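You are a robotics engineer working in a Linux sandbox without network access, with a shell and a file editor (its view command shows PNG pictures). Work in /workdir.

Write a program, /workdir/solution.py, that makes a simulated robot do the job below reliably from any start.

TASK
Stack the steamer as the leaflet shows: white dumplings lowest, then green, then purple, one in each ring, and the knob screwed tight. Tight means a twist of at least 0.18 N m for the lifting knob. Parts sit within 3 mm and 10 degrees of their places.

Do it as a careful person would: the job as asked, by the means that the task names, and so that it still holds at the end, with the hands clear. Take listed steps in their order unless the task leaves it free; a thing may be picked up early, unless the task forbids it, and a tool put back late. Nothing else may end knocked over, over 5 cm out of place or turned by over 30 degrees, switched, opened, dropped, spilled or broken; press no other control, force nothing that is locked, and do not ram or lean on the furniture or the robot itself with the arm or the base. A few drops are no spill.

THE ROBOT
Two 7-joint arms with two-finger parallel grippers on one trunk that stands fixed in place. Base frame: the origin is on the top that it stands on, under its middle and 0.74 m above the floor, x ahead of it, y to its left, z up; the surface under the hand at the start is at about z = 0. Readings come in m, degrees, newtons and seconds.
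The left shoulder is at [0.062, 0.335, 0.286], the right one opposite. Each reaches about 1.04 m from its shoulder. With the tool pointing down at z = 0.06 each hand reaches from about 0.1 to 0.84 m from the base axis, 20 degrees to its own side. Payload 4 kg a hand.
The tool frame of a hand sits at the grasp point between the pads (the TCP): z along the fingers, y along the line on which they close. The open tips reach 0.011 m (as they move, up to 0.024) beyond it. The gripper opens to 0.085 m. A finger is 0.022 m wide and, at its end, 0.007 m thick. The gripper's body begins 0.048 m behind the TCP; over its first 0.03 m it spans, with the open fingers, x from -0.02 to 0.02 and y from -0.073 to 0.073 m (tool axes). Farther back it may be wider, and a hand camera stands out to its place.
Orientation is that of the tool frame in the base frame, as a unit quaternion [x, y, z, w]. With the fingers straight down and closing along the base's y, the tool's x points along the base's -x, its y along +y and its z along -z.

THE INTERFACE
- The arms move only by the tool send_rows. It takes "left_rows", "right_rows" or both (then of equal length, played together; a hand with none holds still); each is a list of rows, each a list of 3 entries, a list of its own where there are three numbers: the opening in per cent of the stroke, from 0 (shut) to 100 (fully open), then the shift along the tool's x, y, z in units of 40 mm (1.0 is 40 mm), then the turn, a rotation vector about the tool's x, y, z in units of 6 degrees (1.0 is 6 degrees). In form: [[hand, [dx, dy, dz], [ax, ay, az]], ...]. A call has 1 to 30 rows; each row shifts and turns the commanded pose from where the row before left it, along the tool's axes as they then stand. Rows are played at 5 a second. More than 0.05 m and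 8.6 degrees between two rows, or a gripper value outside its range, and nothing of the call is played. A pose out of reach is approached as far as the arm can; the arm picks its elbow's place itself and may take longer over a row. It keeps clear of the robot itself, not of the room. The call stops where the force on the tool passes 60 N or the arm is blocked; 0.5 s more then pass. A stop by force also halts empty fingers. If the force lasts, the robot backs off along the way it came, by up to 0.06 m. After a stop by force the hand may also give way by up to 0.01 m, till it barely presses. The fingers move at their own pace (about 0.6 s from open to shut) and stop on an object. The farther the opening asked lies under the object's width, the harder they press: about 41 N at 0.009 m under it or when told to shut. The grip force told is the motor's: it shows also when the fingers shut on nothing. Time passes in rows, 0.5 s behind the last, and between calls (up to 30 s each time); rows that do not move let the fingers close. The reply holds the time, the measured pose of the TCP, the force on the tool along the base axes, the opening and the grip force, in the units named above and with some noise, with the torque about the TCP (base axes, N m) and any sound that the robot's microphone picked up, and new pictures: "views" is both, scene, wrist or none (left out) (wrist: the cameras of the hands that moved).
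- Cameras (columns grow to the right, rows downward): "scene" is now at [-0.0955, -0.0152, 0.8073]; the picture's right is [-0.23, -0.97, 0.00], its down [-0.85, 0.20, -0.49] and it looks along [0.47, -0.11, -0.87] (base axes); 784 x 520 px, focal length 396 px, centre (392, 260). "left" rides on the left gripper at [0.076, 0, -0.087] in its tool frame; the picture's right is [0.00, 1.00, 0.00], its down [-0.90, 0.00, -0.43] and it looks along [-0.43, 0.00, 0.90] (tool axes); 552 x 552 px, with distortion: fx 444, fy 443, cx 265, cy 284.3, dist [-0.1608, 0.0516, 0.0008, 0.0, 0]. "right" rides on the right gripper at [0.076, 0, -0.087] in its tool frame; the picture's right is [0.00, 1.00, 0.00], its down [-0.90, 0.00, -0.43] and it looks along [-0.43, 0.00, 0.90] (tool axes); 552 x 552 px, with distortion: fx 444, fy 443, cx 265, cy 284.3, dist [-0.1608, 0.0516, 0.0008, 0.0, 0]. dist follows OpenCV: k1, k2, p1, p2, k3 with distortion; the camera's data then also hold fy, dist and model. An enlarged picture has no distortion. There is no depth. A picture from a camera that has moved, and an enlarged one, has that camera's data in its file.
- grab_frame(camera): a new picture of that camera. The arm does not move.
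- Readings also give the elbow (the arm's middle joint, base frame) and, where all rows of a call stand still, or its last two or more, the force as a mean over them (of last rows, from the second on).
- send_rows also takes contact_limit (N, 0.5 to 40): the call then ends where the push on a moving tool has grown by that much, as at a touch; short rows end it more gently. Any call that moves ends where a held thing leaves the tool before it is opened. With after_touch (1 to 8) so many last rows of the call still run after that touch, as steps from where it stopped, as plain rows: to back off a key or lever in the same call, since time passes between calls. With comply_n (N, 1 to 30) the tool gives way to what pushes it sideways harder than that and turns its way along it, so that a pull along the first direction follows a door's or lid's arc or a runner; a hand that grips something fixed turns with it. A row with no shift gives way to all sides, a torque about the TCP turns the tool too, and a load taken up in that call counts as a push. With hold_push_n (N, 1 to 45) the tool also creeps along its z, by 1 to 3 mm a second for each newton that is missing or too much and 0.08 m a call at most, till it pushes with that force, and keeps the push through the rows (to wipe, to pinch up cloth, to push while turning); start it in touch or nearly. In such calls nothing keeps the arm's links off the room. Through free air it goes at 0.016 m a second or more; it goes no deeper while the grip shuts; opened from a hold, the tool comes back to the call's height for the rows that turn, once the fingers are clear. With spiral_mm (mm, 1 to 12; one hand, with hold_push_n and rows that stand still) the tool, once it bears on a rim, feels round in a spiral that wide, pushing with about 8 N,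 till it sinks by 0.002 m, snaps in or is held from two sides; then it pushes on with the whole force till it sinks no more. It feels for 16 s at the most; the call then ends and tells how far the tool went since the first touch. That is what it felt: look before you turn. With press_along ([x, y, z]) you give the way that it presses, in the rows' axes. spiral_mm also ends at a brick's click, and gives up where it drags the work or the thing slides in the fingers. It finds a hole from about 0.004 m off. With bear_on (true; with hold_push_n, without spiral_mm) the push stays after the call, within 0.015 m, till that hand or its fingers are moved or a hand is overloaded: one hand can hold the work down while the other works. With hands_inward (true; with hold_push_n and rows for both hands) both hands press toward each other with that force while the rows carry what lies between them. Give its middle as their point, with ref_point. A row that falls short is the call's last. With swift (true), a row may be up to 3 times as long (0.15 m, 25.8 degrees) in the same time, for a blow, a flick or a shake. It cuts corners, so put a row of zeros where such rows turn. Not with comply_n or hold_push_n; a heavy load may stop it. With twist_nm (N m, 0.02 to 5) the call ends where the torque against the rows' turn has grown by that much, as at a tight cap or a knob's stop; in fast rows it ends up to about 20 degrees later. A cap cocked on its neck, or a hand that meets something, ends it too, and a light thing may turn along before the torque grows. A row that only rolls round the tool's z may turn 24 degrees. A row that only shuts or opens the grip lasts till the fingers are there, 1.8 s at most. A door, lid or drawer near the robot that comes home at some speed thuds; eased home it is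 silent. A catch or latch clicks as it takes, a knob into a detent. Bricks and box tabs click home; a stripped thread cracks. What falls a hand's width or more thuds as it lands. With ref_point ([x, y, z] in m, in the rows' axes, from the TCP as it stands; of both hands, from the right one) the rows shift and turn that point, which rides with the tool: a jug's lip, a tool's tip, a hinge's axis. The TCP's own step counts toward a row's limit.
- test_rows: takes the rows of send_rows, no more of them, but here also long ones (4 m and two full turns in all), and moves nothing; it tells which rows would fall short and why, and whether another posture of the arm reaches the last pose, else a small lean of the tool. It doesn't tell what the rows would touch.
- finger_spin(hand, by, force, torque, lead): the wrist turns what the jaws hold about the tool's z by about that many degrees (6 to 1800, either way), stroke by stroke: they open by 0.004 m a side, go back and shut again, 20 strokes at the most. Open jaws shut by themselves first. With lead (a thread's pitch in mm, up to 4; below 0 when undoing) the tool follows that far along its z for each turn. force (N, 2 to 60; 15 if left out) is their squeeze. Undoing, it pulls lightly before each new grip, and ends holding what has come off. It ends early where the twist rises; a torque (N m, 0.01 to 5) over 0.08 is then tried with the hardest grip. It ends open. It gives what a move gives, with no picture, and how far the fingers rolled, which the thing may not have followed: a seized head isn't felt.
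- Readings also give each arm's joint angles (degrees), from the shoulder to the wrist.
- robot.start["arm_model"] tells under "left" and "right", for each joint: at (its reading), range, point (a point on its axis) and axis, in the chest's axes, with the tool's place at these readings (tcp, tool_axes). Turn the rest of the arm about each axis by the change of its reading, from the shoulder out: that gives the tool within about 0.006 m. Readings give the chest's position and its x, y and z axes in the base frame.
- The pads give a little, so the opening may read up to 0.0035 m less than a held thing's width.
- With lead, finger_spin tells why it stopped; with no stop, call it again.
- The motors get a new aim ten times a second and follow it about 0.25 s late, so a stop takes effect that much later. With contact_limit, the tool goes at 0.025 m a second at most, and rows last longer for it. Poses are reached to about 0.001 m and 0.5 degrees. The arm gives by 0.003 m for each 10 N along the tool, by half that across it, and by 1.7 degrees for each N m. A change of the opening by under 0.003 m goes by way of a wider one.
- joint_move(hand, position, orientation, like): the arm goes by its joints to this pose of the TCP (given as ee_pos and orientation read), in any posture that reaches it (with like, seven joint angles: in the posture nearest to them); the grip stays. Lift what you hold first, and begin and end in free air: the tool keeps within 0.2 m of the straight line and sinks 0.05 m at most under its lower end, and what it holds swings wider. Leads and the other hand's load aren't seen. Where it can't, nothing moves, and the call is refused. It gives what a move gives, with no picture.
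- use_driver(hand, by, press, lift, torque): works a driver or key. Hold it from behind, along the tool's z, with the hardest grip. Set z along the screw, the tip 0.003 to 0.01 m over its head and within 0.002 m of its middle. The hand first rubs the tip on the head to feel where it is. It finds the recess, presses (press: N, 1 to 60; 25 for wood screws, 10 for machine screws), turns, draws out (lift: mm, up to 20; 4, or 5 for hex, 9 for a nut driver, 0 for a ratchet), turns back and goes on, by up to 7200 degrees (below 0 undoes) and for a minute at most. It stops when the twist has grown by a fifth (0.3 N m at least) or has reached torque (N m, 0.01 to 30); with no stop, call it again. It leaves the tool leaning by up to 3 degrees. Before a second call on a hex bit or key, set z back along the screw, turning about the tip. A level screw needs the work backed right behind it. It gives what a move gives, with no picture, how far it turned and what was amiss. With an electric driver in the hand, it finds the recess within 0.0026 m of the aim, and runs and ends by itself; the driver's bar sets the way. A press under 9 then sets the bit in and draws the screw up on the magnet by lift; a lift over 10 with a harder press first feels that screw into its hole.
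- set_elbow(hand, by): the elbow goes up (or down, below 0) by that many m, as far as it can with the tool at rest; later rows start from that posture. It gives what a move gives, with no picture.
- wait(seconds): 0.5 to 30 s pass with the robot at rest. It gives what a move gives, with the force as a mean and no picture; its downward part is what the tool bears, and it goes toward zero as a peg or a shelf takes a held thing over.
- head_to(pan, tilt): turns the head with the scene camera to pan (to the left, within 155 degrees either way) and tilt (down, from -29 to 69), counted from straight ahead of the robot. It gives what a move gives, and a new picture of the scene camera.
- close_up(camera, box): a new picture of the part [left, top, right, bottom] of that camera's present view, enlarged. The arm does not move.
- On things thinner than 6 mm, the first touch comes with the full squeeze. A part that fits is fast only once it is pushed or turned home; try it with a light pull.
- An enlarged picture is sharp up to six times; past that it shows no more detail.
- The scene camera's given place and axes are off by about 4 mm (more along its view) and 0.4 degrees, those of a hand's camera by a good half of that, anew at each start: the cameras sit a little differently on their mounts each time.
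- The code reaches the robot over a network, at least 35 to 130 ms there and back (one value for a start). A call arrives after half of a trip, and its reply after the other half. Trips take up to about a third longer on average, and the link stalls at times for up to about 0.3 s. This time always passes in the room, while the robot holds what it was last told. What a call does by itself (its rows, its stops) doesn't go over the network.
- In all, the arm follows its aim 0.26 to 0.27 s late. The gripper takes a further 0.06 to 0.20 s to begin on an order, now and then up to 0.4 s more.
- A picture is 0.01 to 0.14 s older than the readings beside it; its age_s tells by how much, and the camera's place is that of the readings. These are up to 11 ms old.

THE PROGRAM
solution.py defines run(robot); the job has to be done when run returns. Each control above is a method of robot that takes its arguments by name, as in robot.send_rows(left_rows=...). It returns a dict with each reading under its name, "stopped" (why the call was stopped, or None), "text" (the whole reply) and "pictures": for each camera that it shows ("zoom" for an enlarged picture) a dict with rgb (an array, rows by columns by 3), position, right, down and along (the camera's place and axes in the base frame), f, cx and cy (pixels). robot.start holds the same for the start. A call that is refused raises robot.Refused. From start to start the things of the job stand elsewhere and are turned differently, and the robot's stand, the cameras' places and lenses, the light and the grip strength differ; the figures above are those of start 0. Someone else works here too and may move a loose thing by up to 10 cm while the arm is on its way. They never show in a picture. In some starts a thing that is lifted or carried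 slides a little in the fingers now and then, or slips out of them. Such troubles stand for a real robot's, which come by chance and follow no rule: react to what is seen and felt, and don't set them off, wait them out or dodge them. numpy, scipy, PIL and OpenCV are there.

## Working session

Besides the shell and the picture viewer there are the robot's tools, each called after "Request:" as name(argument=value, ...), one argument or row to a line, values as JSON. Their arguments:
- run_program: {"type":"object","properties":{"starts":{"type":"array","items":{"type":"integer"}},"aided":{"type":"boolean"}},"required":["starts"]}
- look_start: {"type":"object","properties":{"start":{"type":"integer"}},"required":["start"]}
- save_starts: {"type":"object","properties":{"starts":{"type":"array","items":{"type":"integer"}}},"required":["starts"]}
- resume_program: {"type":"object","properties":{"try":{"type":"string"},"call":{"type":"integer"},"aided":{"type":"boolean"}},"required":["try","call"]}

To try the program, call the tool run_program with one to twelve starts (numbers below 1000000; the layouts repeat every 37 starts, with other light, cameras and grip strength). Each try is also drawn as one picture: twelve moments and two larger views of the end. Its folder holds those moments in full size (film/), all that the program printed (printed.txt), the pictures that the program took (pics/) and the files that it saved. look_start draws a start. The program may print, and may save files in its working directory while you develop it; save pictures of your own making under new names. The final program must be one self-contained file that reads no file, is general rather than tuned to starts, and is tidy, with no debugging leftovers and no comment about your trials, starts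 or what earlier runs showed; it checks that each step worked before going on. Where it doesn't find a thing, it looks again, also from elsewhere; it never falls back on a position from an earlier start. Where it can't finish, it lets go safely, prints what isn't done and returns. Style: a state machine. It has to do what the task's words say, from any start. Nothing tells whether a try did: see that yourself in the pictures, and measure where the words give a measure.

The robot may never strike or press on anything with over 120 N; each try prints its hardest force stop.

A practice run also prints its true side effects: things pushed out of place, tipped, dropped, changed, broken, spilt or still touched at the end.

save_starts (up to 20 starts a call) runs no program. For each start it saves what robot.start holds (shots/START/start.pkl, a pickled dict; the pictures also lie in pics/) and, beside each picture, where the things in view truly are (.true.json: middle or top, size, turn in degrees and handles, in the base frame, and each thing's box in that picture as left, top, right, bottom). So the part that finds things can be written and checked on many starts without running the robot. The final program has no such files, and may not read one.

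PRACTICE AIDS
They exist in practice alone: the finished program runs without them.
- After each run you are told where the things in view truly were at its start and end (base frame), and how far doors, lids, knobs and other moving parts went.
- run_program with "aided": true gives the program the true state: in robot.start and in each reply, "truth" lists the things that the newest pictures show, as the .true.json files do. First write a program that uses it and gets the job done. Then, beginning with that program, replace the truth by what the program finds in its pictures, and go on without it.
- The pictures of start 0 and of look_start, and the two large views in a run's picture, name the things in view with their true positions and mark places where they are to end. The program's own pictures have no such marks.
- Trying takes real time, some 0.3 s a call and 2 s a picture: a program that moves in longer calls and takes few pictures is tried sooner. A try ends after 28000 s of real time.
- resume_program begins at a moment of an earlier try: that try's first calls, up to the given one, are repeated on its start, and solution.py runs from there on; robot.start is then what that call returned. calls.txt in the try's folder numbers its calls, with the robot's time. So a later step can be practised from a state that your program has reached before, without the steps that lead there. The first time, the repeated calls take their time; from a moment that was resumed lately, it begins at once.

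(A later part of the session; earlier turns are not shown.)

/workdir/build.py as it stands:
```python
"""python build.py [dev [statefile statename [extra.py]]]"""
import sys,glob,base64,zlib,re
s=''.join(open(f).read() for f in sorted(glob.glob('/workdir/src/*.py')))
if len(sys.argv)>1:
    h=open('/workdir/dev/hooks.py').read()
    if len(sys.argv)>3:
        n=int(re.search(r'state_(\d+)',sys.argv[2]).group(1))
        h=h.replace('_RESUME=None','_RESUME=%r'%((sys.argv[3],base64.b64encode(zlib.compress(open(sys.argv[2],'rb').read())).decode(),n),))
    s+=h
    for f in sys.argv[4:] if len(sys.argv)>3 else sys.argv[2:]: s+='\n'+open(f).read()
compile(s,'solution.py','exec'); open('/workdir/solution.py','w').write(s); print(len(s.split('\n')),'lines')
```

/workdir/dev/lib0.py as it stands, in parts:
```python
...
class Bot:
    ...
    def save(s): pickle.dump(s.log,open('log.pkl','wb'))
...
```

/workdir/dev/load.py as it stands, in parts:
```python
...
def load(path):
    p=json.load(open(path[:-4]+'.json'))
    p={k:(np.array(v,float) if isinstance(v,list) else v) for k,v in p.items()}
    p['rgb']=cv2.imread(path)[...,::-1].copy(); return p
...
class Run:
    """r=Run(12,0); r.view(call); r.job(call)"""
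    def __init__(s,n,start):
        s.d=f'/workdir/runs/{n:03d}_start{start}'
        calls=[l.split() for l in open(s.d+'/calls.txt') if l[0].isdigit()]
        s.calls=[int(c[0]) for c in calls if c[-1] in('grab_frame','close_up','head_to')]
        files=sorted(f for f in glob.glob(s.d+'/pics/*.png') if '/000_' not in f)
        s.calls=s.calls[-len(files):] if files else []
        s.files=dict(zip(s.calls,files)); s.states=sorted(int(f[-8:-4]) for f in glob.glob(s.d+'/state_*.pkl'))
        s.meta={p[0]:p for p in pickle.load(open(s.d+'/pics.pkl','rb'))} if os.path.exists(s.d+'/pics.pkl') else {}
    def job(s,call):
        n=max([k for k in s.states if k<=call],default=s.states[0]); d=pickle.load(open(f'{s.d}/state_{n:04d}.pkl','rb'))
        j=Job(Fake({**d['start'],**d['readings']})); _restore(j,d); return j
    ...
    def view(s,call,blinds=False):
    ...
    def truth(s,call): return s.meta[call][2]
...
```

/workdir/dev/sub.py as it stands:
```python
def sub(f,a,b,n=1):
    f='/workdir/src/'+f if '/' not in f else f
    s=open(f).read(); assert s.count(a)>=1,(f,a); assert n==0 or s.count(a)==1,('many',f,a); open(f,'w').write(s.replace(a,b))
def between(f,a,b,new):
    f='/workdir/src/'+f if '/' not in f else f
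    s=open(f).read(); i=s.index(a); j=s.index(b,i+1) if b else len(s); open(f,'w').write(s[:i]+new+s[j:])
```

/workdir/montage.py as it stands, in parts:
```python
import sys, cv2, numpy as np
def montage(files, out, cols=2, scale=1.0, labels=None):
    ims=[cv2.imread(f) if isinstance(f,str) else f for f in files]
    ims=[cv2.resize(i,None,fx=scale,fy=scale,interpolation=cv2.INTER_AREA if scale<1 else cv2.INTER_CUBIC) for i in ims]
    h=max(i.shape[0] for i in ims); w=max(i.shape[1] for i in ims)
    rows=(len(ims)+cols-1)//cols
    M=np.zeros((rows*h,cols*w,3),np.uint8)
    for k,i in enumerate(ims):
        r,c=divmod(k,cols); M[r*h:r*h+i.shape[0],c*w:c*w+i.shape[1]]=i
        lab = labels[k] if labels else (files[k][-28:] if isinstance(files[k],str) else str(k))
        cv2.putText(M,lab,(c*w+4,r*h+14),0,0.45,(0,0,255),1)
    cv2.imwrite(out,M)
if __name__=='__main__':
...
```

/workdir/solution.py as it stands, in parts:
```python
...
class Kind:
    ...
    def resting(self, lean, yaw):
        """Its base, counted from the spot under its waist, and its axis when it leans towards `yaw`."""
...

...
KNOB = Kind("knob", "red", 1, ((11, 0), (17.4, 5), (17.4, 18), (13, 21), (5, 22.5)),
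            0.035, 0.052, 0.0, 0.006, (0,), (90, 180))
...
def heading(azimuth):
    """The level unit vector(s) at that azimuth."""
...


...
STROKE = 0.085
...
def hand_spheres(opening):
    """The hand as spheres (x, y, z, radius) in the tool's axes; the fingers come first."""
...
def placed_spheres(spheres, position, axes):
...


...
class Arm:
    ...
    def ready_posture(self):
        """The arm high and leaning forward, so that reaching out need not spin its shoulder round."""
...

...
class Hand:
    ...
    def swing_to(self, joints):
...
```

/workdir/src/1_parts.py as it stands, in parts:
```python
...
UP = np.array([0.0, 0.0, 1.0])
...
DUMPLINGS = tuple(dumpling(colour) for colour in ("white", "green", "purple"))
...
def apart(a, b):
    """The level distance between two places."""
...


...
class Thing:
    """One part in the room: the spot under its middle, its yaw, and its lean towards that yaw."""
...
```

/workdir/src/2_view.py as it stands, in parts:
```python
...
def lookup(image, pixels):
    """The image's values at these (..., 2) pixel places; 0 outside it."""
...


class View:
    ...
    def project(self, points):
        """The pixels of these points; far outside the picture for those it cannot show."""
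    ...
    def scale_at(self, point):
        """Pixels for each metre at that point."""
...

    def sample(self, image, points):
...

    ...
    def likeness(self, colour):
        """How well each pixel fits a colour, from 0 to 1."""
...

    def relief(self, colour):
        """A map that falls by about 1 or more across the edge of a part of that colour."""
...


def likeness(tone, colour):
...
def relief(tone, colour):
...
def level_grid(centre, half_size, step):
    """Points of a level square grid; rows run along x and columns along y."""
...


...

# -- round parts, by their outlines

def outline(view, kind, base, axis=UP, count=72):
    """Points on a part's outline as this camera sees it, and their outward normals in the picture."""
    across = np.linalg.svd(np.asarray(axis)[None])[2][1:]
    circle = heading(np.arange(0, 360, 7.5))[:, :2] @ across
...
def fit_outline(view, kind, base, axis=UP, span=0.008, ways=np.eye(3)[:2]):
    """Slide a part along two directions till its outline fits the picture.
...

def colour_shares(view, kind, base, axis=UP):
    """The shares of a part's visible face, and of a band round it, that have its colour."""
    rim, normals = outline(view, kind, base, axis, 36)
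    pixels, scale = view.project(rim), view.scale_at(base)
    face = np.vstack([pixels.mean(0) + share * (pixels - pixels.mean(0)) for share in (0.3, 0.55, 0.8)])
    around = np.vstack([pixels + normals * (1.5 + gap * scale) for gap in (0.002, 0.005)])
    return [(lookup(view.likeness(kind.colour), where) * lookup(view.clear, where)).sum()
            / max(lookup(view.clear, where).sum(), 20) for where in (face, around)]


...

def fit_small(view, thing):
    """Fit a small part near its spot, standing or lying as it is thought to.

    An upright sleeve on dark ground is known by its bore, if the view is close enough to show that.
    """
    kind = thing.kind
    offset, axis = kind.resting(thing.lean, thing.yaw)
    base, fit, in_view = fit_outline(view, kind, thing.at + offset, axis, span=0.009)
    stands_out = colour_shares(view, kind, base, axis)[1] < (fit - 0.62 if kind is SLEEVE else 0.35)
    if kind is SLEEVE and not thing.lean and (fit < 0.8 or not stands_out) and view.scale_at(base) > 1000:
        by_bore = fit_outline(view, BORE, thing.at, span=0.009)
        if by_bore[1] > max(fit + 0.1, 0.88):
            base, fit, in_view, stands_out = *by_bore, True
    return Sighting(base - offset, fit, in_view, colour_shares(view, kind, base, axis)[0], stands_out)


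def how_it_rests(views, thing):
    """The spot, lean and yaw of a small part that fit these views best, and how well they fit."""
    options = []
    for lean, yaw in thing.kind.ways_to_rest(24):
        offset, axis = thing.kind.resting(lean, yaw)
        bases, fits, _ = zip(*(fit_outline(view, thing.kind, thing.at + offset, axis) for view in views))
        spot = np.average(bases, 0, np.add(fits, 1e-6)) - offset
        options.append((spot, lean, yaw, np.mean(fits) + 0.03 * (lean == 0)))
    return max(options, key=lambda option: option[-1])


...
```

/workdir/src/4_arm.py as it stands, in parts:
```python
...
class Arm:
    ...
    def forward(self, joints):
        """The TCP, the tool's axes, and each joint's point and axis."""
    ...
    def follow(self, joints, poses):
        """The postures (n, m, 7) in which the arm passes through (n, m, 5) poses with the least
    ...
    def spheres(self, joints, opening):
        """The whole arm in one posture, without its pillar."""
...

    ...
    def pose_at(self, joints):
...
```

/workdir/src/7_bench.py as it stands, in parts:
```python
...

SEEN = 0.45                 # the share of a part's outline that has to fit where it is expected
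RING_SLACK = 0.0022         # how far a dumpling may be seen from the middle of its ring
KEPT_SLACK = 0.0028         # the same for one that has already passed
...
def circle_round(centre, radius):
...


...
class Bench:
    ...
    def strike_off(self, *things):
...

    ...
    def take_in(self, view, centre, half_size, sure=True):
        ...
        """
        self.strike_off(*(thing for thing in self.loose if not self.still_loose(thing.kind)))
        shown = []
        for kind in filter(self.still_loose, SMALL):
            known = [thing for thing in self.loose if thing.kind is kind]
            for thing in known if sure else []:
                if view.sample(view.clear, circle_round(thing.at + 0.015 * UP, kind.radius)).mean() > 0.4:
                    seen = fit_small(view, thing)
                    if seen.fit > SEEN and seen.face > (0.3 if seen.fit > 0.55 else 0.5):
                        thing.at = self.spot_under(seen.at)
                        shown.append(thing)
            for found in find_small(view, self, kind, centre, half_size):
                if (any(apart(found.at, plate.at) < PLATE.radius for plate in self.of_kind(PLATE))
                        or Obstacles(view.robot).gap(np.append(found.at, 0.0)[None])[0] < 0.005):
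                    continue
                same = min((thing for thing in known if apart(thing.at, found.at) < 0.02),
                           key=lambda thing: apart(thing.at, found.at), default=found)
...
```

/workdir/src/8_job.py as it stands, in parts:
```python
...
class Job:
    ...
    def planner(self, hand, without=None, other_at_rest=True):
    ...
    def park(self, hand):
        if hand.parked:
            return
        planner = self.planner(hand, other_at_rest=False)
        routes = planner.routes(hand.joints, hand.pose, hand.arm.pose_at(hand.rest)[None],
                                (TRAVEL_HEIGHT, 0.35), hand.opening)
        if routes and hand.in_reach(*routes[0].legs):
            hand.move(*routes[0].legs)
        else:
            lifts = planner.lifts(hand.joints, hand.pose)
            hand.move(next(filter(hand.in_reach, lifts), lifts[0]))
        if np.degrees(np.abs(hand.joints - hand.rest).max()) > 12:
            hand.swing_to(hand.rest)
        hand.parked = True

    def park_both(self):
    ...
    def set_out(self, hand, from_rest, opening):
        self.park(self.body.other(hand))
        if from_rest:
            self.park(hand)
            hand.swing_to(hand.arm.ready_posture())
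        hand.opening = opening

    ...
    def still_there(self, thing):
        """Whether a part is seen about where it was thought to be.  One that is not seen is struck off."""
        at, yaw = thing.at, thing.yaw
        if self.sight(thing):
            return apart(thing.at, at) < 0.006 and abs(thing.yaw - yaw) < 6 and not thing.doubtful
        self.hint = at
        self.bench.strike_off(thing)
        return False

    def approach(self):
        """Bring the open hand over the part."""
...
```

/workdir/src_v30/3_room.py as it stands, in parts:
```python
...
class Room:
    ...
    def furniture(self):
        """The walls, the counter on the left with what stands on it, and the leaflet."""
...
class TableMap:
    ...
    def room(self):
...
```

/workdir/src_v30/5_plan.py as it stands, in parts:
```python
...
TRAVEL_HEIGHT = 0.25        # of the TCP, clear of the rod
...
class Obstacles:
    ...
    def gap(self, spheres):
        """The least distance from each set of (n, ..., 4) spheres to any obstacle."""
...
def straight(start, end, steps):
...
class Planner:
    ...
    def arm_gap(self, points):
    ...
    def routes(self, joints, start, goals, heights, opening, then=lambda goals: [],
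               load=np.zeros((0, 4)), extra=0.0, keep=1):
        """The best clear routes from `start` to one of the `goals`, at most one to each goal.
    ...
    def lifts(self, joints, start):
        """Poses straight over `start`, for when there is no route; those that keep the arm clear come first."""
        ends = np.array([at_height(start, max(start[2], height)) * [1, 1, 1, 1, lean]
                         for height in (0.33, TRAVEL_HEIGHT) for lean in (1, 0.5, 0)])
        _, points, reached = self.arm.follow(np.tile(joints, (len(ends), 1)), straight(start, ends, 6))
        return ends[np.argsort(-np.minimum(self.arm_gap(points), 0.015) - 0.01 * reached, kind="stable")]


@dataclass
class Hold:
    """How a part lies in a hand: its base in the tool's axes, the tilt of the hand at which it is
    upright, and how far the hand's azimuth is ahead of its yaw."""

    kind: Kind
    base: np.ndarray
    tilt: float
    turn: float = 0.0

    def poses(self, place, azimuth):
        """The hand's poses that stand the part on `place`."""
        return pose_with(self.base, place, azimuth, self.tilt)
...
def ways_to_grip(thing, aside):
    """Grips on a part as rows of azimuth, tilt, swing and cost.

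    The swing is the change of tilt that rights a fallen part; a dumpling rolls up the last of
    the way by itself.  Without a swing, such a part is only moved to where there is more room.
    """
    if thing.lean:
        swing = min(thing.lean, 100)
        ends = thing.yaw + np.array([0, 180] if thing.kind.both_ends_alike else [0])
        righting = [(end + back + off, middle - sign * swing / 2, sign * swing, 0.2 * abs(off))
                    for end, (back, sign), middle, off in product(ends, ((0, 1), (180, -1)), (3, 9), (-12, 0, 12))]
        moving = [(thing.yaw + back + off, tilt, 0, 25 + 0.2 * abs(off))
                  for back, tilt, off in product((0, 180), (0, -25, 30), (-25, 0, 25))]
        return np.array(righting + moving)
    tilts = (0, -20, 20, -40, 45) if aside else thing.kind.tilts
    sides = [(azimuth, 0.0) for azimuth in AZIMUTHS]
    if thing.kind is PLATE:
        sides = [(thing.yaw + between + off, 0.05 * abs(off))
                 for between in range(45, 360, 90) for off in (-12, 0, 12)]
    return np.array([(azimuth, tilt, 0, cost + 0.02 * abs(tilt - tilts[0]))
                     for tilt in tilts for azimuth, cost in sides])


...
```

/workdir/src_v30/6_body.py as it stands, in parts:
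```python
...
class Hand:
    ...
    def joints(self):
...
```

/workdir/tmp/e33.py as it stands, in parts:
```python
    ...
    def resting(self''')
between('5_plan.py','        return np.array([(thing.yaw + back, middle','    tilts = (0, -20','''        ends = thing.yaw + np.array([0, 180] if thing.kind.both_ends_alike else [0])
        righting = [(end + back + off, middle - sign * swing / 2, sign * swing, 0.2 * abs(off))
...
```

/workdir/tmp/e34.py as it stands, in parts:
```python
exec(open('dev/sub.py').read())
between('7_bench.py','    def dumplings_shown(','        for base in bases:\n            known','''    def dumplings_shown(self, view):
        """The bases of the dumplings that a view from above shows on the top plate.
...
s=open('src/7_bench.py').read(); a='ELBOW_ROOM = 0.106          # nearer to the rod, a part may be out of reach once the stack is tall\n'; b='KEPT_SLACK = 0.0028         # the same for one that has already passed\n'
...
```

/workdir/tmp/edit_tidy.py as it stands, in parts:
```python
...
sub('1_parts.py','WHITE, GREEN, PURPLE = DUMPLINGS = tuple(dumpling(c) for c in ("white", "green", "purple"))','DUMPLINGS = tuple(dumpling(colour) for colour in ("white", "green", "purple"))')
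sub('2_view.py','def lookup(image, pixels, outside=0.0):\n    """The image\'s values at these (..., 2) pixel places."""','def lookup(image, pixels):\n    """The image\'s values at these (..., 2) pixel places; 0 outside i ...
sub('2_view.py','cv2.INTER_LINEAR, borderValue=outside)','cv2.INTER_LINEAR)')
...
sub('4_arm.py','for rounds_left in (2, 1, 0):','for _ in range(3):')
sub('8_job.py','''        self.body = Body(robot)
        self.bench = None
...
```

View /workdir/tmp/m1.png

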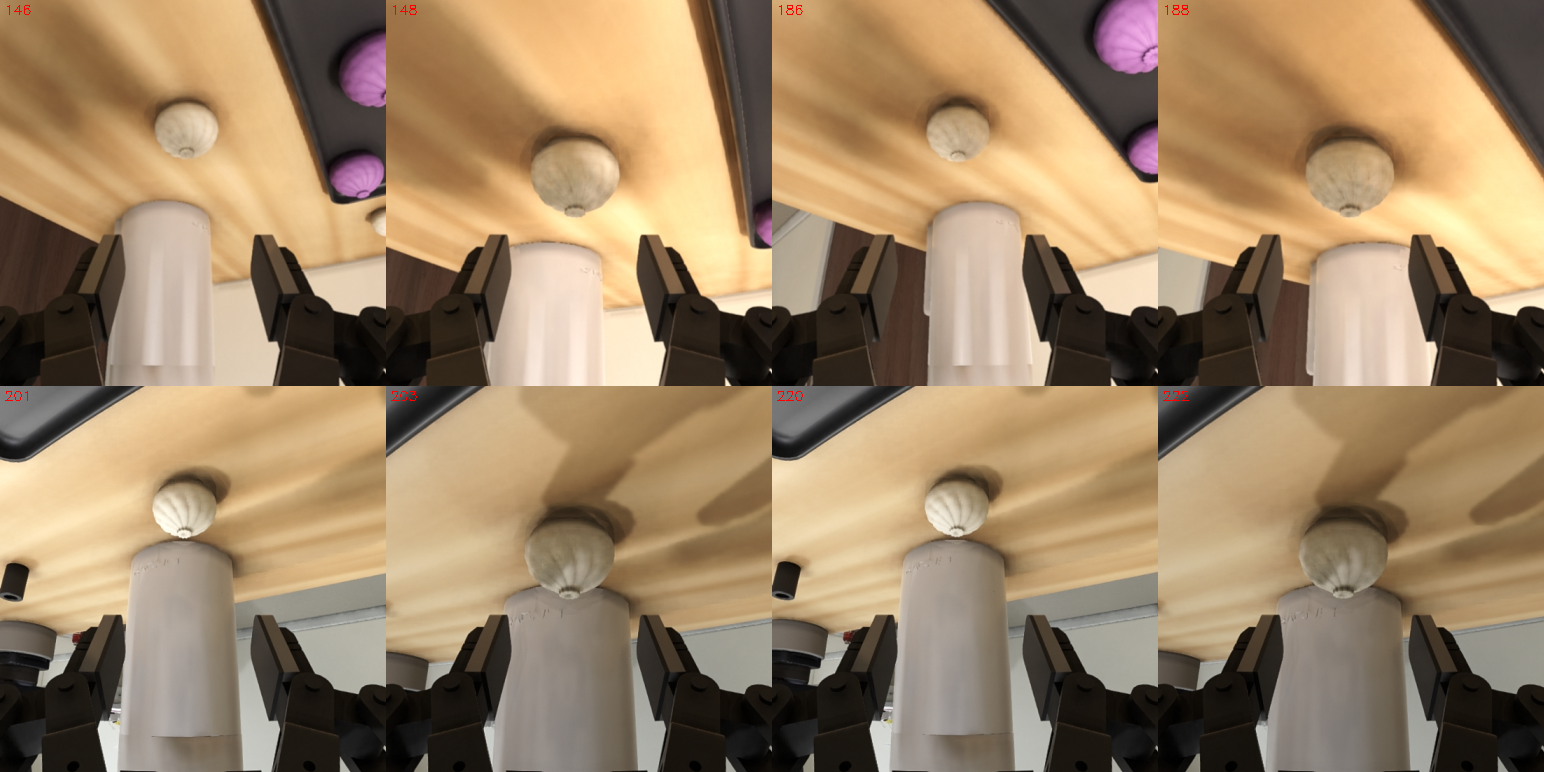

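```bash
cd /workdir; cat > tmp/t41.py <<'E'
exec(open('/workdir/dev/load.py').read())
for r,cs,at in ((Run(31,53),(146,148,186,188,216,218),[0.154,-0.209,0]),(Run(31,38),(201,203,220,222),[0.143,-0.382,0])):
  for c in cs:
    v=r.view(c,True); t=Thing(DUMPLINGS[0],np.array(at,float)); s=fit_small(v,t)
    rim,n=outline(v,t.kind,s.at); px=v.project(rim); m=px.mean(0)
    ins=lookup(v.tone,np.vstack([m+k*(px-m) for k in(0.3,0.55,0.8)])); out=lookup(v.tone,px+12*n)
    print(c,s.at,'fit %.2f view %.2f face %.2f'%(s.fit,s.in_view,s.face),'in',np.median(ins,0),'out',np.median(out,0))
E
python tmp/t41.py
```

```text
146 [ 0.1537 -0.2096  0.    ] fit 0.92 view 1.00 face 0.81 in [-0.0656  0.1358 -0.1606] out [ 0.0761 -0.0847 -0.3133]
148 [ 0.1535 -0.209   0.    ] fit 0.61 view 1.00 face 0.26 in [-0.0252  0.0596 -0.2889] out [ 0.0982 -0.0998 -0.36  ]
186 [ 0.1533 -0.2083  0.    ] fit 0.93 view 1.00 face 0.36 in [-0.0292  0.096  -0.2164] out [ 0.1257 -0.1192 -0.4442]
188 [ 0.1539 -0.2079  0.    ] fit 0.75 view 1.00 face 0.17 in [-0.0093  0.0385 -0.2857] out [ 0.1427 -0.1198 -0.5406]
216 [ 0.1533 -0.2092  0.    ] fit 0.92 view 1.00 face 0.81 in [-0.0664  0.1383 -0.0366] out [ 0.0731 -0.0856 -0.1976]
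218 [ 0.1537 -0.2087  0.    ] fit 0.62 view 1.00 face 0.28 in [-0.027   0.0633 -0.3443] out [ 0.0998 -0.1003 -0.4181]
201 [ 0.142  -0.3817  0.    ] fit 0.79 view 1.00 face 0.78 in [-0.0844  0.1424  0.048 ] out [ 0.0407 -0.0486 -0.2767]
203 [ 0.1445 -0.3825  0.    ] fit 0.53 view 1.00 face 0.35 in [-0.0307  0.0165 -0.4385] out [ 0.0439 -0.0541 -0.4493]
220 [ 0.1425 -0.3823  0.    ] fit 0.75 view 1.00 face 0.78 in [-0.0845  0.1419 -0.0086] out [ 0.0407 -0.0534 -0.3337]
222 [ 0.1449 -0.383   0.    ] fit 0.56 view 1.00 face 0.36 in [-0.0329  0.0203 -0.493 ] out [ 0.0481 -0.0639 -0.5182]
```

```bash
cd /workdir; cat > tmp/t42.py <<'E'
exec(open('/workdir/dev/load.py').read())
import re
from multiprocessing import Pool
def contrast(view,kind,base,axis=UP):
    rim,normals=outline(view,kind,base,axis,36)
    pixels,scale=view.project(rim),view.scale_at(base)
    face=np.vstack([pixels.mean(0)+s*(pixels-pixels.mean(0)) for s in (0.3,0.55,0.8)])
    around=np.vstack([pixels+normals*(1.5+g*scale) for g in (0.002,0.005)])
    R=view.relief(kind.colour); a=lookup(R,face); b=lookup(R,around)[lookup(view.clear,around)>0.5]
    return float(np.median(a)-np.median(b)) if len(b) else 0., float(np.median(a))
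def work(a):
    n,s=a; r=Run(n,s); rng=np.random.default_rng(s); out=[]; K=DUMPLINGS[0]
    for l in open(r.d+'/printed.txt'):
        m=re.match(r'\s+sight (\d+) (\w+) \[([^\]]*)\]',l)
        if not m: continue
        c=int(m.group(1)); at=np.array(m.group(3).split(),float)
        if c not in r.files or at[2]>0.01: continue
        v=r.view(c,True); T=r.truth(c) or []
        if "'white du'" in l:
            t=min(T,key=lambda t:np.hypot(t['centre'][0]-at[0],t['centre'][1]-at[1]))
            if np.hypot(t['centre'][0]-at[0],t['centre'][1]-at[1])<0.008:
                sg=fit_small(v,Thing(K,at)); out.append((1,n,s,c,sg.fit,sg.face,*contrast(v,K,sg.at),1000*apart(sg.at,np.array(t['centre']))))
        for k in range(5):
            p=at+np.append(rng.uniform(-0.06,0.06,2),0)
            if any(np.hypot(t['centre'][0]-p[0],t['centre'][1]-p[1])<(0.1 if 'st' in t['name'][:2] else 0.04) for t in T) or apart(p,at)<0.04: continue
            if v.sample(v.clear,circle_round(p+0.015*UP,K.radius)).mean()<=0.4: continue
            sg=fit_small(v,Thing(K,p)); out.append((0,n,s,c,sg.fit,sg.face,*contrast(v,K,sg.at),0))
    return out
jobs=[(int(d[-3-len(d.split('_')[-1])-1:][:3]),int(d.split('start')[-1])) for d in sorted(glob.glob('/workdir/runs/03[01]_*'))]
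with Pool(os.cpu_count()) as p: R=np.array(sum(p.map(work,jobs),[]))
np.save('tmp/white_stats.npy',R)
P,N=R[R[:,0]==1],R[R[:,0]==0]; print(len(P),len(N))
print('pos pct',*[np.percentile(P[:,k],[0,2,10,50]) for k in (4,5,6,7)],np.percentile(P[:,8],[50,90,100]),sep='\n')
print(P[np.argsort(P[:,5])[:25]])
M=N[N[:,4]>SEEN]; print('neg with fit',len(M)); print(M[np.argsort(-M[:,6])[:25]])
E
nproc; time python tmp/t42.py
```

```text
2
208 2001
pos pct
[0.     0.     0.6614 0.9544]
[0.     0.     0.5624 0.9427]
[0.     0.     1.5436 2.6282]
[-2.589  -1.727  -1.1254 -0.5294]
[ 0.8722  1.7572 19.0245]
[[  1.      31.      46.     115.       0.       0.       0.       0.      18.6453]
 [  1.      31.      46.     144.       0.       0.       0.       0.      18.8096]
 [  1.      31.      46.     174.       0.       0.       0.       0.      19.0245]
 [  1.      31.      46.     146.       0.       0.       0.       0.      18.597 ]
 [  1.      31.      46.     113.       0.       0.       0.       0.      17.0426]
 [  1.      31.      46.      85.       0.0809   0.       0.0353  -2.589    9.0429]
 [  1.      31.      46.     176.       0.       0.       0.       0.      18.9552]
 [  1.      31.      46.      87.       0.202    0.1498   0.1705  -2.2776   9.2645]
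 [  1.      31.      53.     188.       0.7537   0.1714   2.597   -1.7367   1.0974]
 [  1.      31.      53.     316.       0.5939   0.2182   2.2737  -1.5449   1.5797]
 [  1.      31.      53.     148.       0.6132   0.2604   2.1645  -1.4936   1.7327]
 [  1.      31.      53.     252.       0.6223   0.2634   2.3444  -1.494    1.4403]
 [  1.      31.      53.     218.       0.6212   0.2811   2.164   -1.4596   1.5528]
 [  1.      31.      53.     282.       0.5958   0.2876   2.4001  -1.3528   2.3404]
 [  1.      31.      53.     186.       0.9279   0.3616   3.2174  -1.1798   1.699 ]
 [  1.      31.      38.     175.       0.648    0.4304   1.3725  -1.7007   1.3794]
 [  1.      31.      38.     203.       0.5224   0.4391   1.2186  -1.7378   3.5148]
 [  1.      31.      38.     222.       0.5283   0.4541   1.3265  -1.7313   3.2217]
 [  1.      30.       2.     162.       0.6401   0.4774   1.2793  -1.5566   0.8948]
 [  1.      30.      18.     130.       0.7526   0.5152   2.5895  -1.1457   0.5431]
 [  1.      31.      39.     138.       0.6572   0.5322   1.526   -1.3873   0.4709]
 [  1.      30.      50.     129.       0.8603   0.5753   2.3867  -1.369    1.5293]
 [  1.      30.      43.     130.       0.7695   0.6194   2.2269  -0.956    0.6013]
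 [  1.      31.      39.     176.       0.7117   0.6472   2.1124  -1.2184   1.0882]
 [  1.      30.      42.     140.       0.928    0.6605   1.6991  -1.1633   0.6079]]
neg with fit 12
[[  0.      31.      38.     248.       0.6699   0.4104   3.2949  -0.7163   0.    ]
 [  0.      30.       2.      84.       0.5387   0.9301   2.8966  -0.8148   0.    ]
 [  0.      31.      39.     111.       0.5335   0.8606   2.5678  -0.8189   0.    ]
 [  0.      31.      46.     532.       0.5038   0.6049   2.0275  -1.7177   0.    ]
 [  0.      30.      42.      75.       0.4556   0.451    1.732   -0.8683   0.    ]
 [  0.      31.      38.     246.       0.592    0.4568   1.4864  -0.7074   0.    ]
 [  0.      30.       2.     501.       0.549    0.       1.2366  -3.5872   0.    ]
 [  0.      31.      55.     262.       0.4798   0.       1.1545  -3.2573   0.    ]
 [  0.      30.      43.     264.       0.4786   0.       0.684   -3.2639   0.    ]
 [  0.      30.      43.     264.       0.4787   0.       0.684   -3.2639   0.    ]
 [  0.      31.      47.     253.       0.5101   0.       0.6041  -4.2841   0.    ]
 [  0.      31.      38.     600.       0.5118   0.       0.3136  -4.1675   0.    ]]
real	0m18.074s
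user	0m28.745s
sys	0m4.030s
```

```bash
cd /workdir; cat > tmp/t43.py <<'E'
exec(open('/workdir/dev/load.py').read())
r=Run(31,46)
for c in (539,542,544,547,550,554):
    if c not in r.states: continue
    j=r.job(c); h=j.body.hands[1]; print(c,np.degrees(h.joints),h.pose,'rest',np.degrees(h.rest))
print(vars(j.bench.room)); print(np.degrees(h.arm.limits))
j=r.job(544); h=j.body.hands[1]
pl=j.planner(h,other_at_rest=False)
print(pl.routes(h.joints,h.pose,h.arm.pose_at(h.rest)[None],(TRAVEL_HEIGHT,0.35),h.opening))
print(pl.lifts(h.joints,h.pose))
F=Obstacles(boxes=j.bench.room.furniture())
for s in np.linspace(0,1,11):
    q=h.joints*(1-s)+h.rest*s; print(s,F.gap(h.arm.spheres(q,0.05)[None]),h.arm.forward(q[None])[2][0][3])
E
python tmp/t43.py; grep -c "" runs/031_start46/calls.txt; ls runs/031_start46/pics | wc -l; grep -l LEANT runs/*/printed.txt
```

```text
539 [ 67.2  58.4  -8.9  68.4 -15.8  50.3 -91.8] [  0.1605   0.3011   0.0319 -29.9296 -20.0695] rest [ 10. -20.   0.  96.   0. 104.   0.]
542 [  82.4   27.9   17.4  124.1  -40.5   11.3 -144.2] [   0.224     0.0923    0.0932 -114.2527  -20.1909] rest [ 10. -20.   0.  96.   0. 104.   0.]
544 [  96.2   20.9   34.5  119.9  -29.    24.9 -155.3] [   0.2243    0.0933    0.1592 -114.2865  -20.0684] rest [ 10. -20.   0.  96.   0. 104.   0.]
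547 [ 48.2  -9.3  18.3  98.   -2.6  85.7 -64. ] [  0.298   -0.1802   0.3996 -34.3135  -2.7497] rest [ 10. -20.   0.  96.   0. 104.   0.]
550 [  9.9 -20.3   0.1  96.   -0.2 104.    0.1] [ 0.2178 -0.3006  0.4485  9.8704  0.2481] rest [ 10. -20.   0.  96.   0. 104.   0.]
554 [  9.9 -20.2   0.1  96.   -0.2 104.    0.1] [ 0.218  -0.3007  0.4483  9.8702  0.1339] rest [ 10. -20.   0.  96.   0. 104.   0.]
{'back': np.float64(0.7960000000000013), 'left': np.float64(0.7470000000000017), 'right': np.float64(-0.4469999999999995), 'leaflet': Box(centre=array([0.6557, 0.1991, 0.1369]), half=array([0.003, 0.215, 0.155]), axes=array([[ 0.8826,  0.0262,  0.4693],
       [-0.0231,  0.9997, -0.0123],
       [-0.4695,  0.    ,  0.8829]])), 'trays': [Box(centre=array([0.3855, 0.4315, 0.0067]), half=array([0.1735, 0.1715, 0.0067]), axes=array([[1., 0., 0.],
       [0., 1., 0.],
       [0., 0., 1.]])), Box(centre=array([ 0.3745, -0.0895,  0.0067]), half=array([0.1195, 0.1555, 0.0067]), axes=array([[ 0.0087, -1.    ,  0.    ],
       [ 1.    ,  0.0087,  0.    ],
       [ 0.    ,  0.    ,  1.    ]]))]}
[[-175.  175.]
 [-126.  126.]
 [-175.  175.]
 [   2.  145.]
 [-175.  175.]
 [-117.  117.]
 [-175.  175.]]
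[]
[[   0.2243    0.0933    0.33   -114.2865  -20.0684]
 [   0.2243    0.0933    0.33   -114.2865  -10.0342]
 [   0.2243    0.0933    0.33   -114.2865   -0.    ]
 [   0.2243    0.0933    0.25   -114.2865  -20.0684]
 [   0.2243    0.0933    0.25   -114.2865  -10.0342]
 [   0.2243    0.0933    0.25   -114.2865   -0.    ]]
0.0 [0.0616] [ 0.0498 -0.1767  0.6777]
0.1 [0.0608] [ 0.0714 -0.2055  0.6878]
0.2 [0.0599] [ 0.0842 -0.2374  0.6957]
0.30000000000000004 [0.0592] [ 0.0876 -0.2701  0.7016]
0.4 [0.0584] [ 0.0818 -0.3014  0.7052]
0.5 [0.0538] [ 0.0675 -0.3292  0.7067]
0.6000000000000001 [0.0314] [ 0.0458 -0.3516  0.706 ]
0.7000000000000001 [0.0161] [ 0.0181 -0.3669  0.703 ]
0.8 [0.0091] [-0.0136 -0.3739  0.698 ]
0.9 [0.0112] [-0.0474 -0.3718  0.6907]
1.0 [0.0227] [-0.0809 -0.3603  0.6813]
959
298
runs/028_start4/printed.txt
runs/031_start46/printed.txt
```

View /workdir/runs/031_start46/film.png

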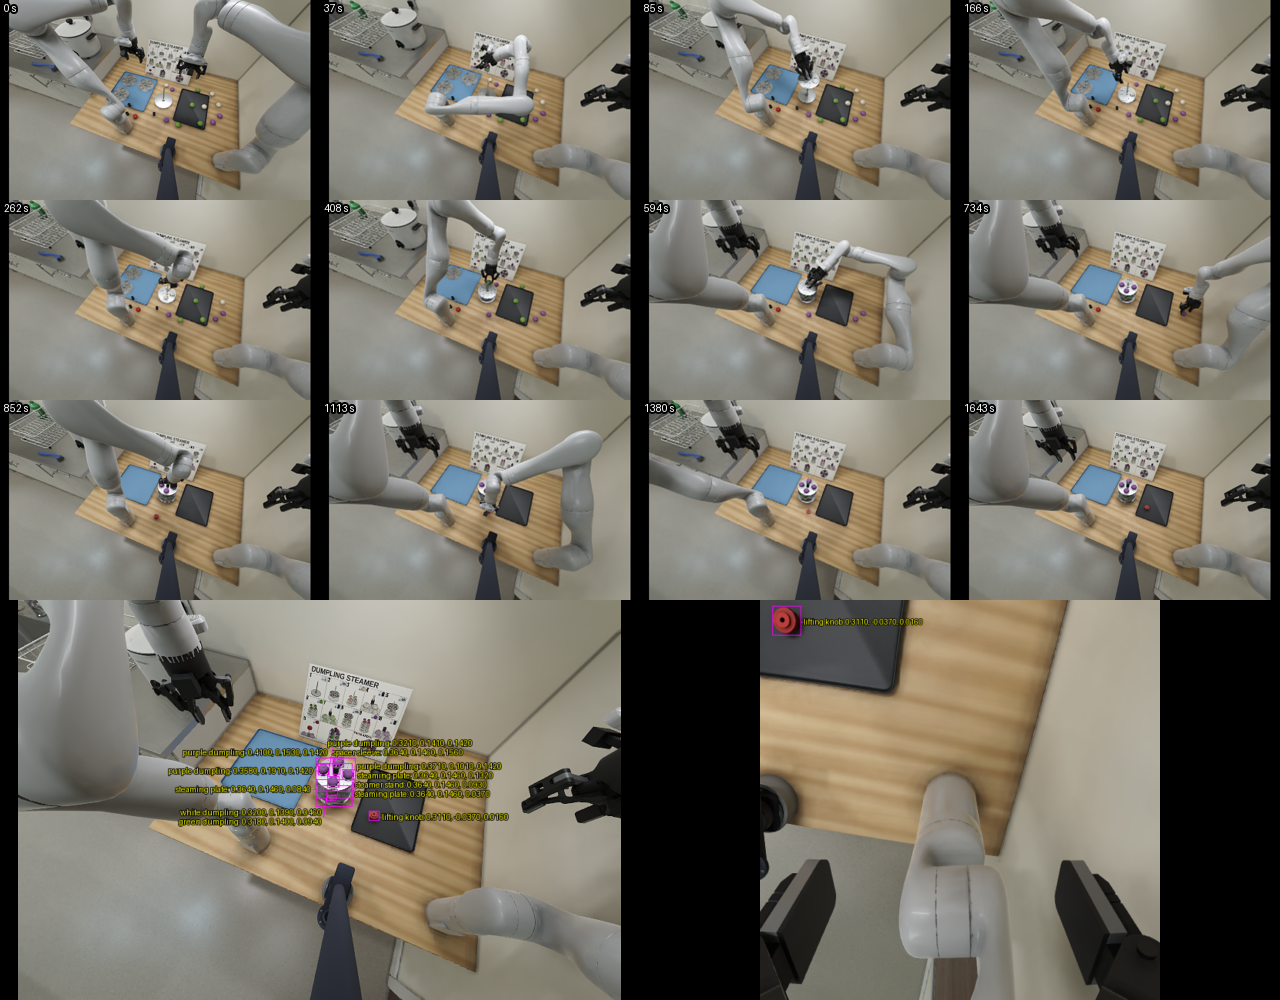

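```bash
cd /workdir; grep -B4 -A3 LEANT runs/028_start4/printed.txt | cut -c1-250; cat > tmp/t44.py <<'E'
exec(open('/workdir/dev/load.py').read())
r=Run(31,46)
j=r.job(544); h=j.body.hands[1]
pl=j.planner(h,other_at_rest=False)
e=pl.lifts(h.joints,h.pose)
q0=h.arm.follow(h.joints[None],straight(h.pose,e[:1],12))[0][0,-1]; print(np.degrees(q0))
q1=r.job(547).body.hands[1].joints
print(np.degrees(q1-h.rest)/np.degrees(q0-h.rest))
F=Obstacles(boxes=j.bench.room.furniture())
for s in np.linspace(0,1,11):
    q=q0*(1-s)+h.rest*s; print(s,F.gap(h.arm.spheres(q,0.05)[None]))
print(len(r.calls),r.calls[:5],sorted(glob.glob(r.d+'/pics/*.png'))[:8],sorted(glob.glob(r.d+'/pics/*.png'))[-3:],len(r.meta))
E
python tmp/t44.py; grep -c "grab_frame\|close_up\|head_to" runs/031_start46/calls.txt
```

```text
[ 235.8] #168 grasp 
    sight 170 True [ 0.0925 -0.1802  0.    ] d [-1.2379 -0.7234] ('purple d', [0.091, -0.18, 0.015], 74.0, 0)
   c 172 send_rows right [0.096, -0.1737, 0.0318] F [-0.4, -0.3, -0.8] M [0.01, -0.03, 0.0] op 0.0544 0.1  {} 
   gap 177 right [ 0.568 -0.004  0.825  0.866  0.916  0.467  0.492]
   LEANT 177 [('the right upper arm leant on something, up to 56 N', '')]
   c 177 send_rows right [0.0936, -0.1729, 0.2267] F [1.0, 0.2, -0.5] M [-0.02, -0.01, 0.03] op 0.0851 0.0 stopped in row 5 (right hand): the arm was blocked (upper arm on somet {'the right upper arm leant on something, up to 56 N': ''} 
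TROUBLE Hindered('stopped in row 5 (right hand): the arm was blocked (upper arm on something outside); the commanded pose is now the measured one')
   gap 179 right [0.567 0.002 0.83  0.865 0.915 0.484 0.505]
   LEANT 179 [('the right upper arm leant on something, up to 65 N', '')]
   c 179 send_rows right [0.0921, -0.1728, 0.2618] F [-0.3, 0.4, 0.4] M [0.02, 0.05, 0.0] op 0.0851 0.1 stopped in row 3 (right hand): the arm was blocked (upper arm on somet {'the right upper arm leant on something, up to 65 N': ''} 
[ 252.7] #179 recover stopped in row 3 (right hand): the arm was blocked (upper arm on something outside); the commanded pose is now the measured one
[ 252.7] #179 inspect 
[ 111.2339    6.9092   47.4892  100.4728   -6.5812   54.8795 -176.295 ]
[0.3773 0.3976 0.3854 0.4472 0.3951 0.3726 0.363 ]
0.0 [0.0629]
0.1 [0.062]
0.2 [0.0611]
0.30000000000000004 [0.047]
0.4 [0.0271]
0.5 [0.0105]
0.6000000000000001 [-0.0012]
0.7000000000000001 [-0.0066]
0.8 [-0.0047]
0.9 [0.005]
1.0 [0.0227]
146 [1, 2, 9, 10, 11] ['/workdir/runs/031_start46/pics/000_left.png', '/workdir/runs/031_start46/pics/000_right.png', '/workdir/runs/031_start46/pics/000_scene.png', '/workdir/runs/031_start46/pics/001_scene.png', '/workdir/runs/031_start46/pics/002_scene.png', '/workdir/runs/031_start46/pics/011_left.png', '/workdir/runs/031_start46/pics/012_right.png', '/workdir/runs/031_start46/pics/013_scene.png'] ['/workdir/runs/031_start46/pics/989_left.png', '/workdir/runs/031_start46/pics/996_right.png', '/workdir/runs/031_start46/pics/999_right.png'] 146
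146
```

```bash
cd /workdir; python - <<'E'
import sys; sys.path.insert(0,'dev')
from sub import *
sub('/workdir/dev/load.py',"files=sorted(f for f in glob.glob(s.d+'/pics/*.png') if '/000_' not in f)","files=sorted((f for f in glob.glob(s.d+'/pics/*.png') if '/000_' not in f),key=lambda f:int(os.path.basename(f).split('_')[0]))")
E
cat > tmp/t45.py <<'E'
exec(open('/workdir/dev/load.py').read())
r=Run(31,46)
cs=[c for c in r.calls if 558<c<=584 or c in(532,534)]; print(cs)
ims=[]
for c in cs:
    v=r.view(c); p=np.array([0.1567,0.1536,0.012]) if c>540 else np.array([0.1563,0.3032,0.012]); u,w=v.project(p).astype(int); im=cv2.copyMakeBorder(v.picture['rgb'][...,::-1],100,100,100,100,0)[w+20:w+180,u+20:u+180]
    ims.append(cv2.resize(im,None,fx=1.5,fy=1.5))
cv2.imwrite('tmp/m1.png',np.hstack(ims))
E
python tmp/t45.py; cat tmp/x_topple.py; cat tmp/t30.py
```

```text
[532, 534, 565, 568, 575, 582, 584]
_carry=Job.carry
_TODO={'white dumpling':[(95,0.07)],'green dumpling':[(85,0.05),(80,0.07)],'sleeve':[(-85,0.03),(-80,0.04)],'knob':[(70,0.03)],'purple dumpling':[(90,0.07)]}
def _tcarry(self):
    hand,kind=self.hand,self.hold.kind
    todo=_TODO.get(kind.name)
    if todo and not self.pick.aside and not getattr(self.pick.thing,'again',0) and not any(t.doubtful for t in self.bench.loose):
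        turn,z=todo[0]; pl=self.planner(hand)
        for zz in (z,z+0.03):
            up=shifted(hand.pose,zz*UP); t=up.copy(); t[4]=min(t[4]+turn,78); way=np.vstack([straight(hand.pose,up,2),straight(up,t,6)])[None]
            post,pts,ok=hand.arm.follow(hand.joints[None],way)
            if ok[0] and hand.arm.margin(post).min()>8 and pl.arm_gap(pts)[0]>0.02 and np.isfinite(pl.hand_cost(Leg(way[:,2:],kind.gap,True),[0])[0]) and hand.in_reach(up,t):
                todo.pop(0); hand.move(up,t); hand.grip(kind.gap+0.01); self.body.call('wait',seconds=1)
                print('TOPPLE',_N[0],kind.name,t)
                back=hand.pose; hand.move(shifted(back,0.03*UP),shifted(up,0.03*UP)); self.hold.base=self.hold.base+0; hand.grip(0.0)
                raise Slipped
    return _carry(self)
Job.carry=_tcarry
exec(open('tmp/t5.py').read().split("if __name__")[0])
rng=np.random.default_rng(0)
for s in map(int,sys.argv[1:]):
    job=setup(s); b=job.bench; out=[]
    for h in job.body.hands: setq(job,h,h.rest); h.parked=True
    for kind,lean in ((SLEEVE,90),(WHITE,143),(KNOB,90),(PURPLE,122)):
        for thing in b.of_kind(kind)[:2]:
            thing.lean,thing.yaw=lean,rng.uniform(0,360); t=time.time()
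            P=[p for h in job.ready_hands(thing.at) for st in job.starts(h) for p in job.plan_pick(h,thing,st,True)]
            p=min(P,key=lambda p:p.cost,default=None)
            out.append(kind.name[:2]+':'+('NONE' if p is None else '%s%d/%.0f'%(p.hand.name[0],p.swing,p.cost))+'(%.0fs)'%(time.time()-t)); thing.lean=0
    print(s,*out,flush=True)
```

View /workdir/tmp/m1.png

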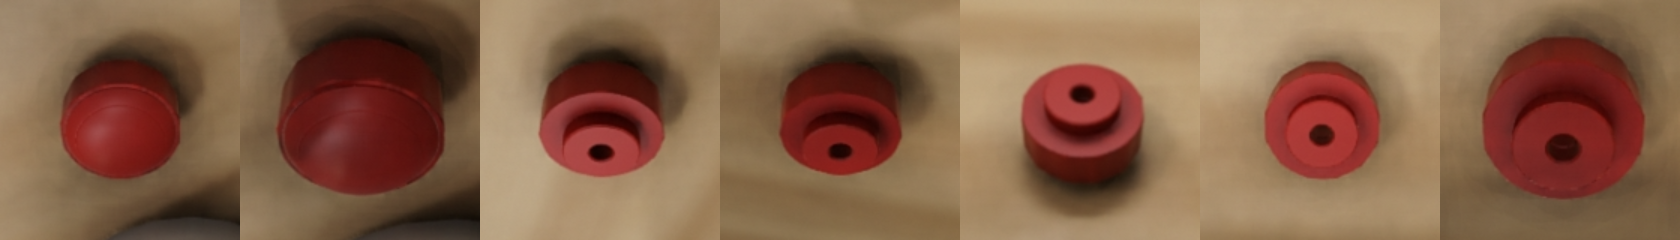

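```bash
cd /workdir; cp -r src src_v31; cat > tmp/edit31.py <<'E'
import sys; sys.path.insert(0,'/workdir/dev')
from sub import *
# shaded parts
between('2_view.py','def colour_shares(','def fit_small(','''def face_and_ground(view, kind, base, axis):
    """Pixels all over a part's visible face, and in a band round it."""
    rim, normals = outline(view, kind, base, axis, 36)
    pixels, scale = view.project(rim), view.scale_at(base)
    return (np.vstack([pixels.mean(0) + share * (pixels - pixels.mean(0)) for share in (0.3, 0.55, 0.8)]),
            np.vstack([pixels + normals * (1.5 + gap * scale) for gap in (0.002, 0.005)]))


def colour_shares(view, kind, base, axis=UP):
    """The shares of a part's visible face, and of a band round it, that have its colour."""
    return [(lookup(view.likeness(kind.colour), where) * lookup(view.clear, where)).sum()
            / max(lookup(view.clear, where).sum(), 20) for where in face_and_ground(view, kind, base, axis)]


@dataclass
class Sighting:
    """Where a view puts a small part, and how well its outline and its face bear that out."""

    at: np.ndarray
    fit: float
    in_view: float
    face: float
    contrast: float
    stands_out: bool

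    @property
    def confirms(self):
        """Whether this will do for a part that is expected there.  Shade dulls a colour, but not its contrast."""
        if self.fit <= SEEN:
            return False
        return self.face > (0.3 if self.fit > 0.55 else 0.5) or (self.face > 0.02 and self.contrast > 1)


''')
sub('2_view.py','''    return Sighting(base - offset, fit, in_view, colour_shares(view, kind, base, axis)[0], stands_out)
''','''    face, ground = (np.median(lookup(view.relief(kind.colour), where))
                    for where in face_and_ground(view, kind, base, axis))
    return Sighting(base - offset, fit, in_view, colour_shares(view, kind, base, axis)[0], face - ground, stands_out)


def knob_hole(view, base, axis):
    """1 if the dark hole under a knob shows, -1 if it should but does not, and 0 if it is turned away."""
    towards = view.position - base
    if towards @ axis > -0.4 * np.linalg.norm(towards):
        return 0
    across = np.linalg.svd(axis[None])[2][1:]
    circle = heading(np.arange(0, 360, 30))[:, :2] @ across
    middles = base + level_grid(np.zeros(3), 0.003, 0.001).reshape(-1, 1, 3)[..., :2] @ across
    hole, neck = (view.sample(view.tone, middles + radius * circle)[..., 2] for radius in (0.0015, 0.006))
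    return 1 if (np.sort(neck)[:, 1] - hole.mean(1)).max() > 0.3 else -1
''')
sub('2_view.py','''        options.append((spot, lean, yaw, np.mean(fits) + 0.03 * (lean == 0)))
''','''        # The knob has much the same outline either way up.
        holes = [knob_hole(view, base, axis) for view, base in zip(views, bases) if thing.kind is KNOB]
        options.append((spot, lean, yaw, np.mean(fits) + 0.03 * (lean == 0) + 0.06 * sum(holes)))
''')
sub('2_view.py','''# -- round parts, by their outlines
''','''# -- round parts, by their outlines

SEEN = 0.45                 # the share of a part's outline that has to fit where it is expected

''')
sub('7_bench.py','''SEEN = 0.45                 # the share of a part's outline that has to fit where it is expected
''','')
sub('7_bench.py','if seen.fit > SEEN and seen.face > (0.3 if seen.fit > 0.55 else 0.5):','if seen.confirms:')
sub('8_job.py','''        self.hint = at
        self.bench.strike_off(thing)
        return False
''','''        self.hint = at
        self.refused.append(self.pick.route.legs[-1][-1])
        self.bench.strike_off(thing)
        return False
''')
# righting an upturned knob
sub('5_plan.py','''    The swing is the change of tilt that rights a fallen part; a dumpling rolls up the last of
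    the way by itself.  Without a swing, such a part is only moved to where there is more room.
    """
    if thing.lean:
        swing = min(thing.lean, 100)
        ends = thing.yaw + np.array([0, 180] if thing.kind.both_ends_alike else [0])
''','''    The swing is the change of tilt that rights a fallen part; a dumpling rolls up the last of
    the way by itself, and an upturned knob is first laid on its side.  Without a swing, such a
    part is only moved to where there is more room.
    """
    if thing.lean:
        swing = 100 if thing.kind in DUMPLINGS else 90
        ends = thing.yaw + np.arange(0, 360, 45 if thing.lean == 180 else 180 if thing.kind.both_ends_alike else 360)
''')
# joint moves
sub('5_plan.py','''        return ends[np.argsort(-np.minimum(self.arm_gap(points), 0.015) - 0.01 * reached, kind="stable")]
''','''        return ends[np.argsort(-np.minimum(self.arm_gap(points), 0.015) - 0.01 * reached, kind="stable")]

    def swing(self, joints, goal):
        """The postures by way of which the joints go to `goal`, on the clearest of a few ways."""
        def clearness(way):
            postures = straight(np.array([joints, *way[:-1]]), np.array(way), 16).reshape(-1, 7)
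            tcp, tool, points, _ = self.arm.forward(postures)
            hand = placed_spheres(hand_spheres(STROKE), tcp, tool)[None]
            gaps = [self.arm_gap(points[None]), *(things.gap(hand) for things in (self.fixed, self.parts))]
            return min(np.min(gaps), 0.025) - 0.003 * len(way)

        bends = np.arange(7) % 2 == 1
        between = (self.arm.ready_posture(), np.where(bends, joints, goal), np.where(bends, goal, joints))
        return max([[goal], *([posture, goal] for posture in between)], key=clearness)
''')
sub('8_job.py','''            hand.swing_to(hand.rest)
        hand.parked = True
''','''            self.swing(hand, hand.rest)
        hand.parked = True

    def swing(self, hand, goal):
        for posture in self.planner(hand, other_at_rest=False).swing(hand.joints, goal):
            hand.swing_to(posture)
''')
sub('8_job.py','            hand.swing_to(hand.arm.ready_posture())','            self.swing(hand, hand.arm.ready_posture())')
E
python tmp/edit31.py; python build.py; awk 'length>120{print FILENAME": "FNR": "length}' solution.py
cat > tmp/t46.py <<'E'
exec(open('/workdir/dev/load.py').read())
r=Run(31,46)
j=r.job(544); h=j.body.hands[1]
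pl=j.planner(h,other_at_rest=False)
q0=np.radians([111.2339,6.9092,47.4892,100.4728,-6.5812,54.8795,-176.295])
t=time.time(); print(np.degrees(pl.swing(q0,h.rest)),time.time()-t); print(np.degrees(pl.swing(h.rest,h.arm.ready_posture())))
for a,b,at in ((558,575,[0.1567,0.1536,0]),(609,630,[0.2303,0.0823,0]),(663,684,[0.2287,0.0837,0]),(927,943,[0.3104,-0.0367,0.004]),(531,534,[0.1563,0.3032,0])):
    vs=[r.view(c,True) for c in r.calls if a<c<=b]; t=time.time()
    res=how_it_rests(vs,Thing(KNOB,np.array(at))); print(a,len(vs),res,time.time()-t)
    for lean in (0,180):
        off,ax=KNOB.resting(lean,0.); print('   ',lean,[knob_hole(v,fit_outline(v,KNOB,res[0]+off,ax)[0],ax) for v in vs])
for r,cs,at in ((Run(31,53),(146,148,186,188,216,218),[0.154,-0.209,0]),(Run(31,38),(201,203,220,222),[0.143,-0.382,0])):
  print([fit_small(r.view(c,True),Thing(DUMPLINGS[0],np.array(at,float))).confirms for c in cs])
E
python tmp/t46.py
```

```text
2561 lines
[[ 10.  12.   0.  78.   0.  90.   0.]
 [ 10. -20.   0.  96.   0. 104.   0.]] 0.012290716171264648
[[10. 12.  0. 78.  0. 90.  0.]]
558 3 (array([0.1567, 0.1537, 0.    ]), 180, np.float64(0.0), np.float32(1.070268)) 0.46260929107666016
    0 [0, 0, 0]
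    180 [1, 1, 1]
609 3 (array([0.2304, 0.0824, 0.    ]), 180, np.float64(0.0), np.float32(1.0854653)) 0.44916558265686035
    0 [0, 0, 0]
    180 [1, 1, 1]
663 3 (array([0.2289, 0.0839, 0.    ]), 180, np.float64(0.0), np.float32(1.0704265)) 0.43349695205688477
    0 [0, 0, 0]
    180 [1, 1, 1]
927 3 (array([ 0.3102, -0.0364,  0.004 ]), 180, np.float64(0.0), np.float32(1.12287)) 0.4449503421783447
    0 [0, 0, 0]
    180 [1, 1, 1]
531 2 (array([0.1563, 0.3034, 0.    ]), 0, 0.0, np.float32(0.89715135)) 0.2945265769958496
    0 [0, 0]
    180 [-1, -1]
[np.True_, np.True_, np.True_, np.True_, np.True_, np.True_]
[np.True_, np.True_, np.True_, np.True_]
```

```bash
cd /workdir; python build.py dev runs/031_start46/state_0544.pkl inspect
```

```text
2675 lines
```

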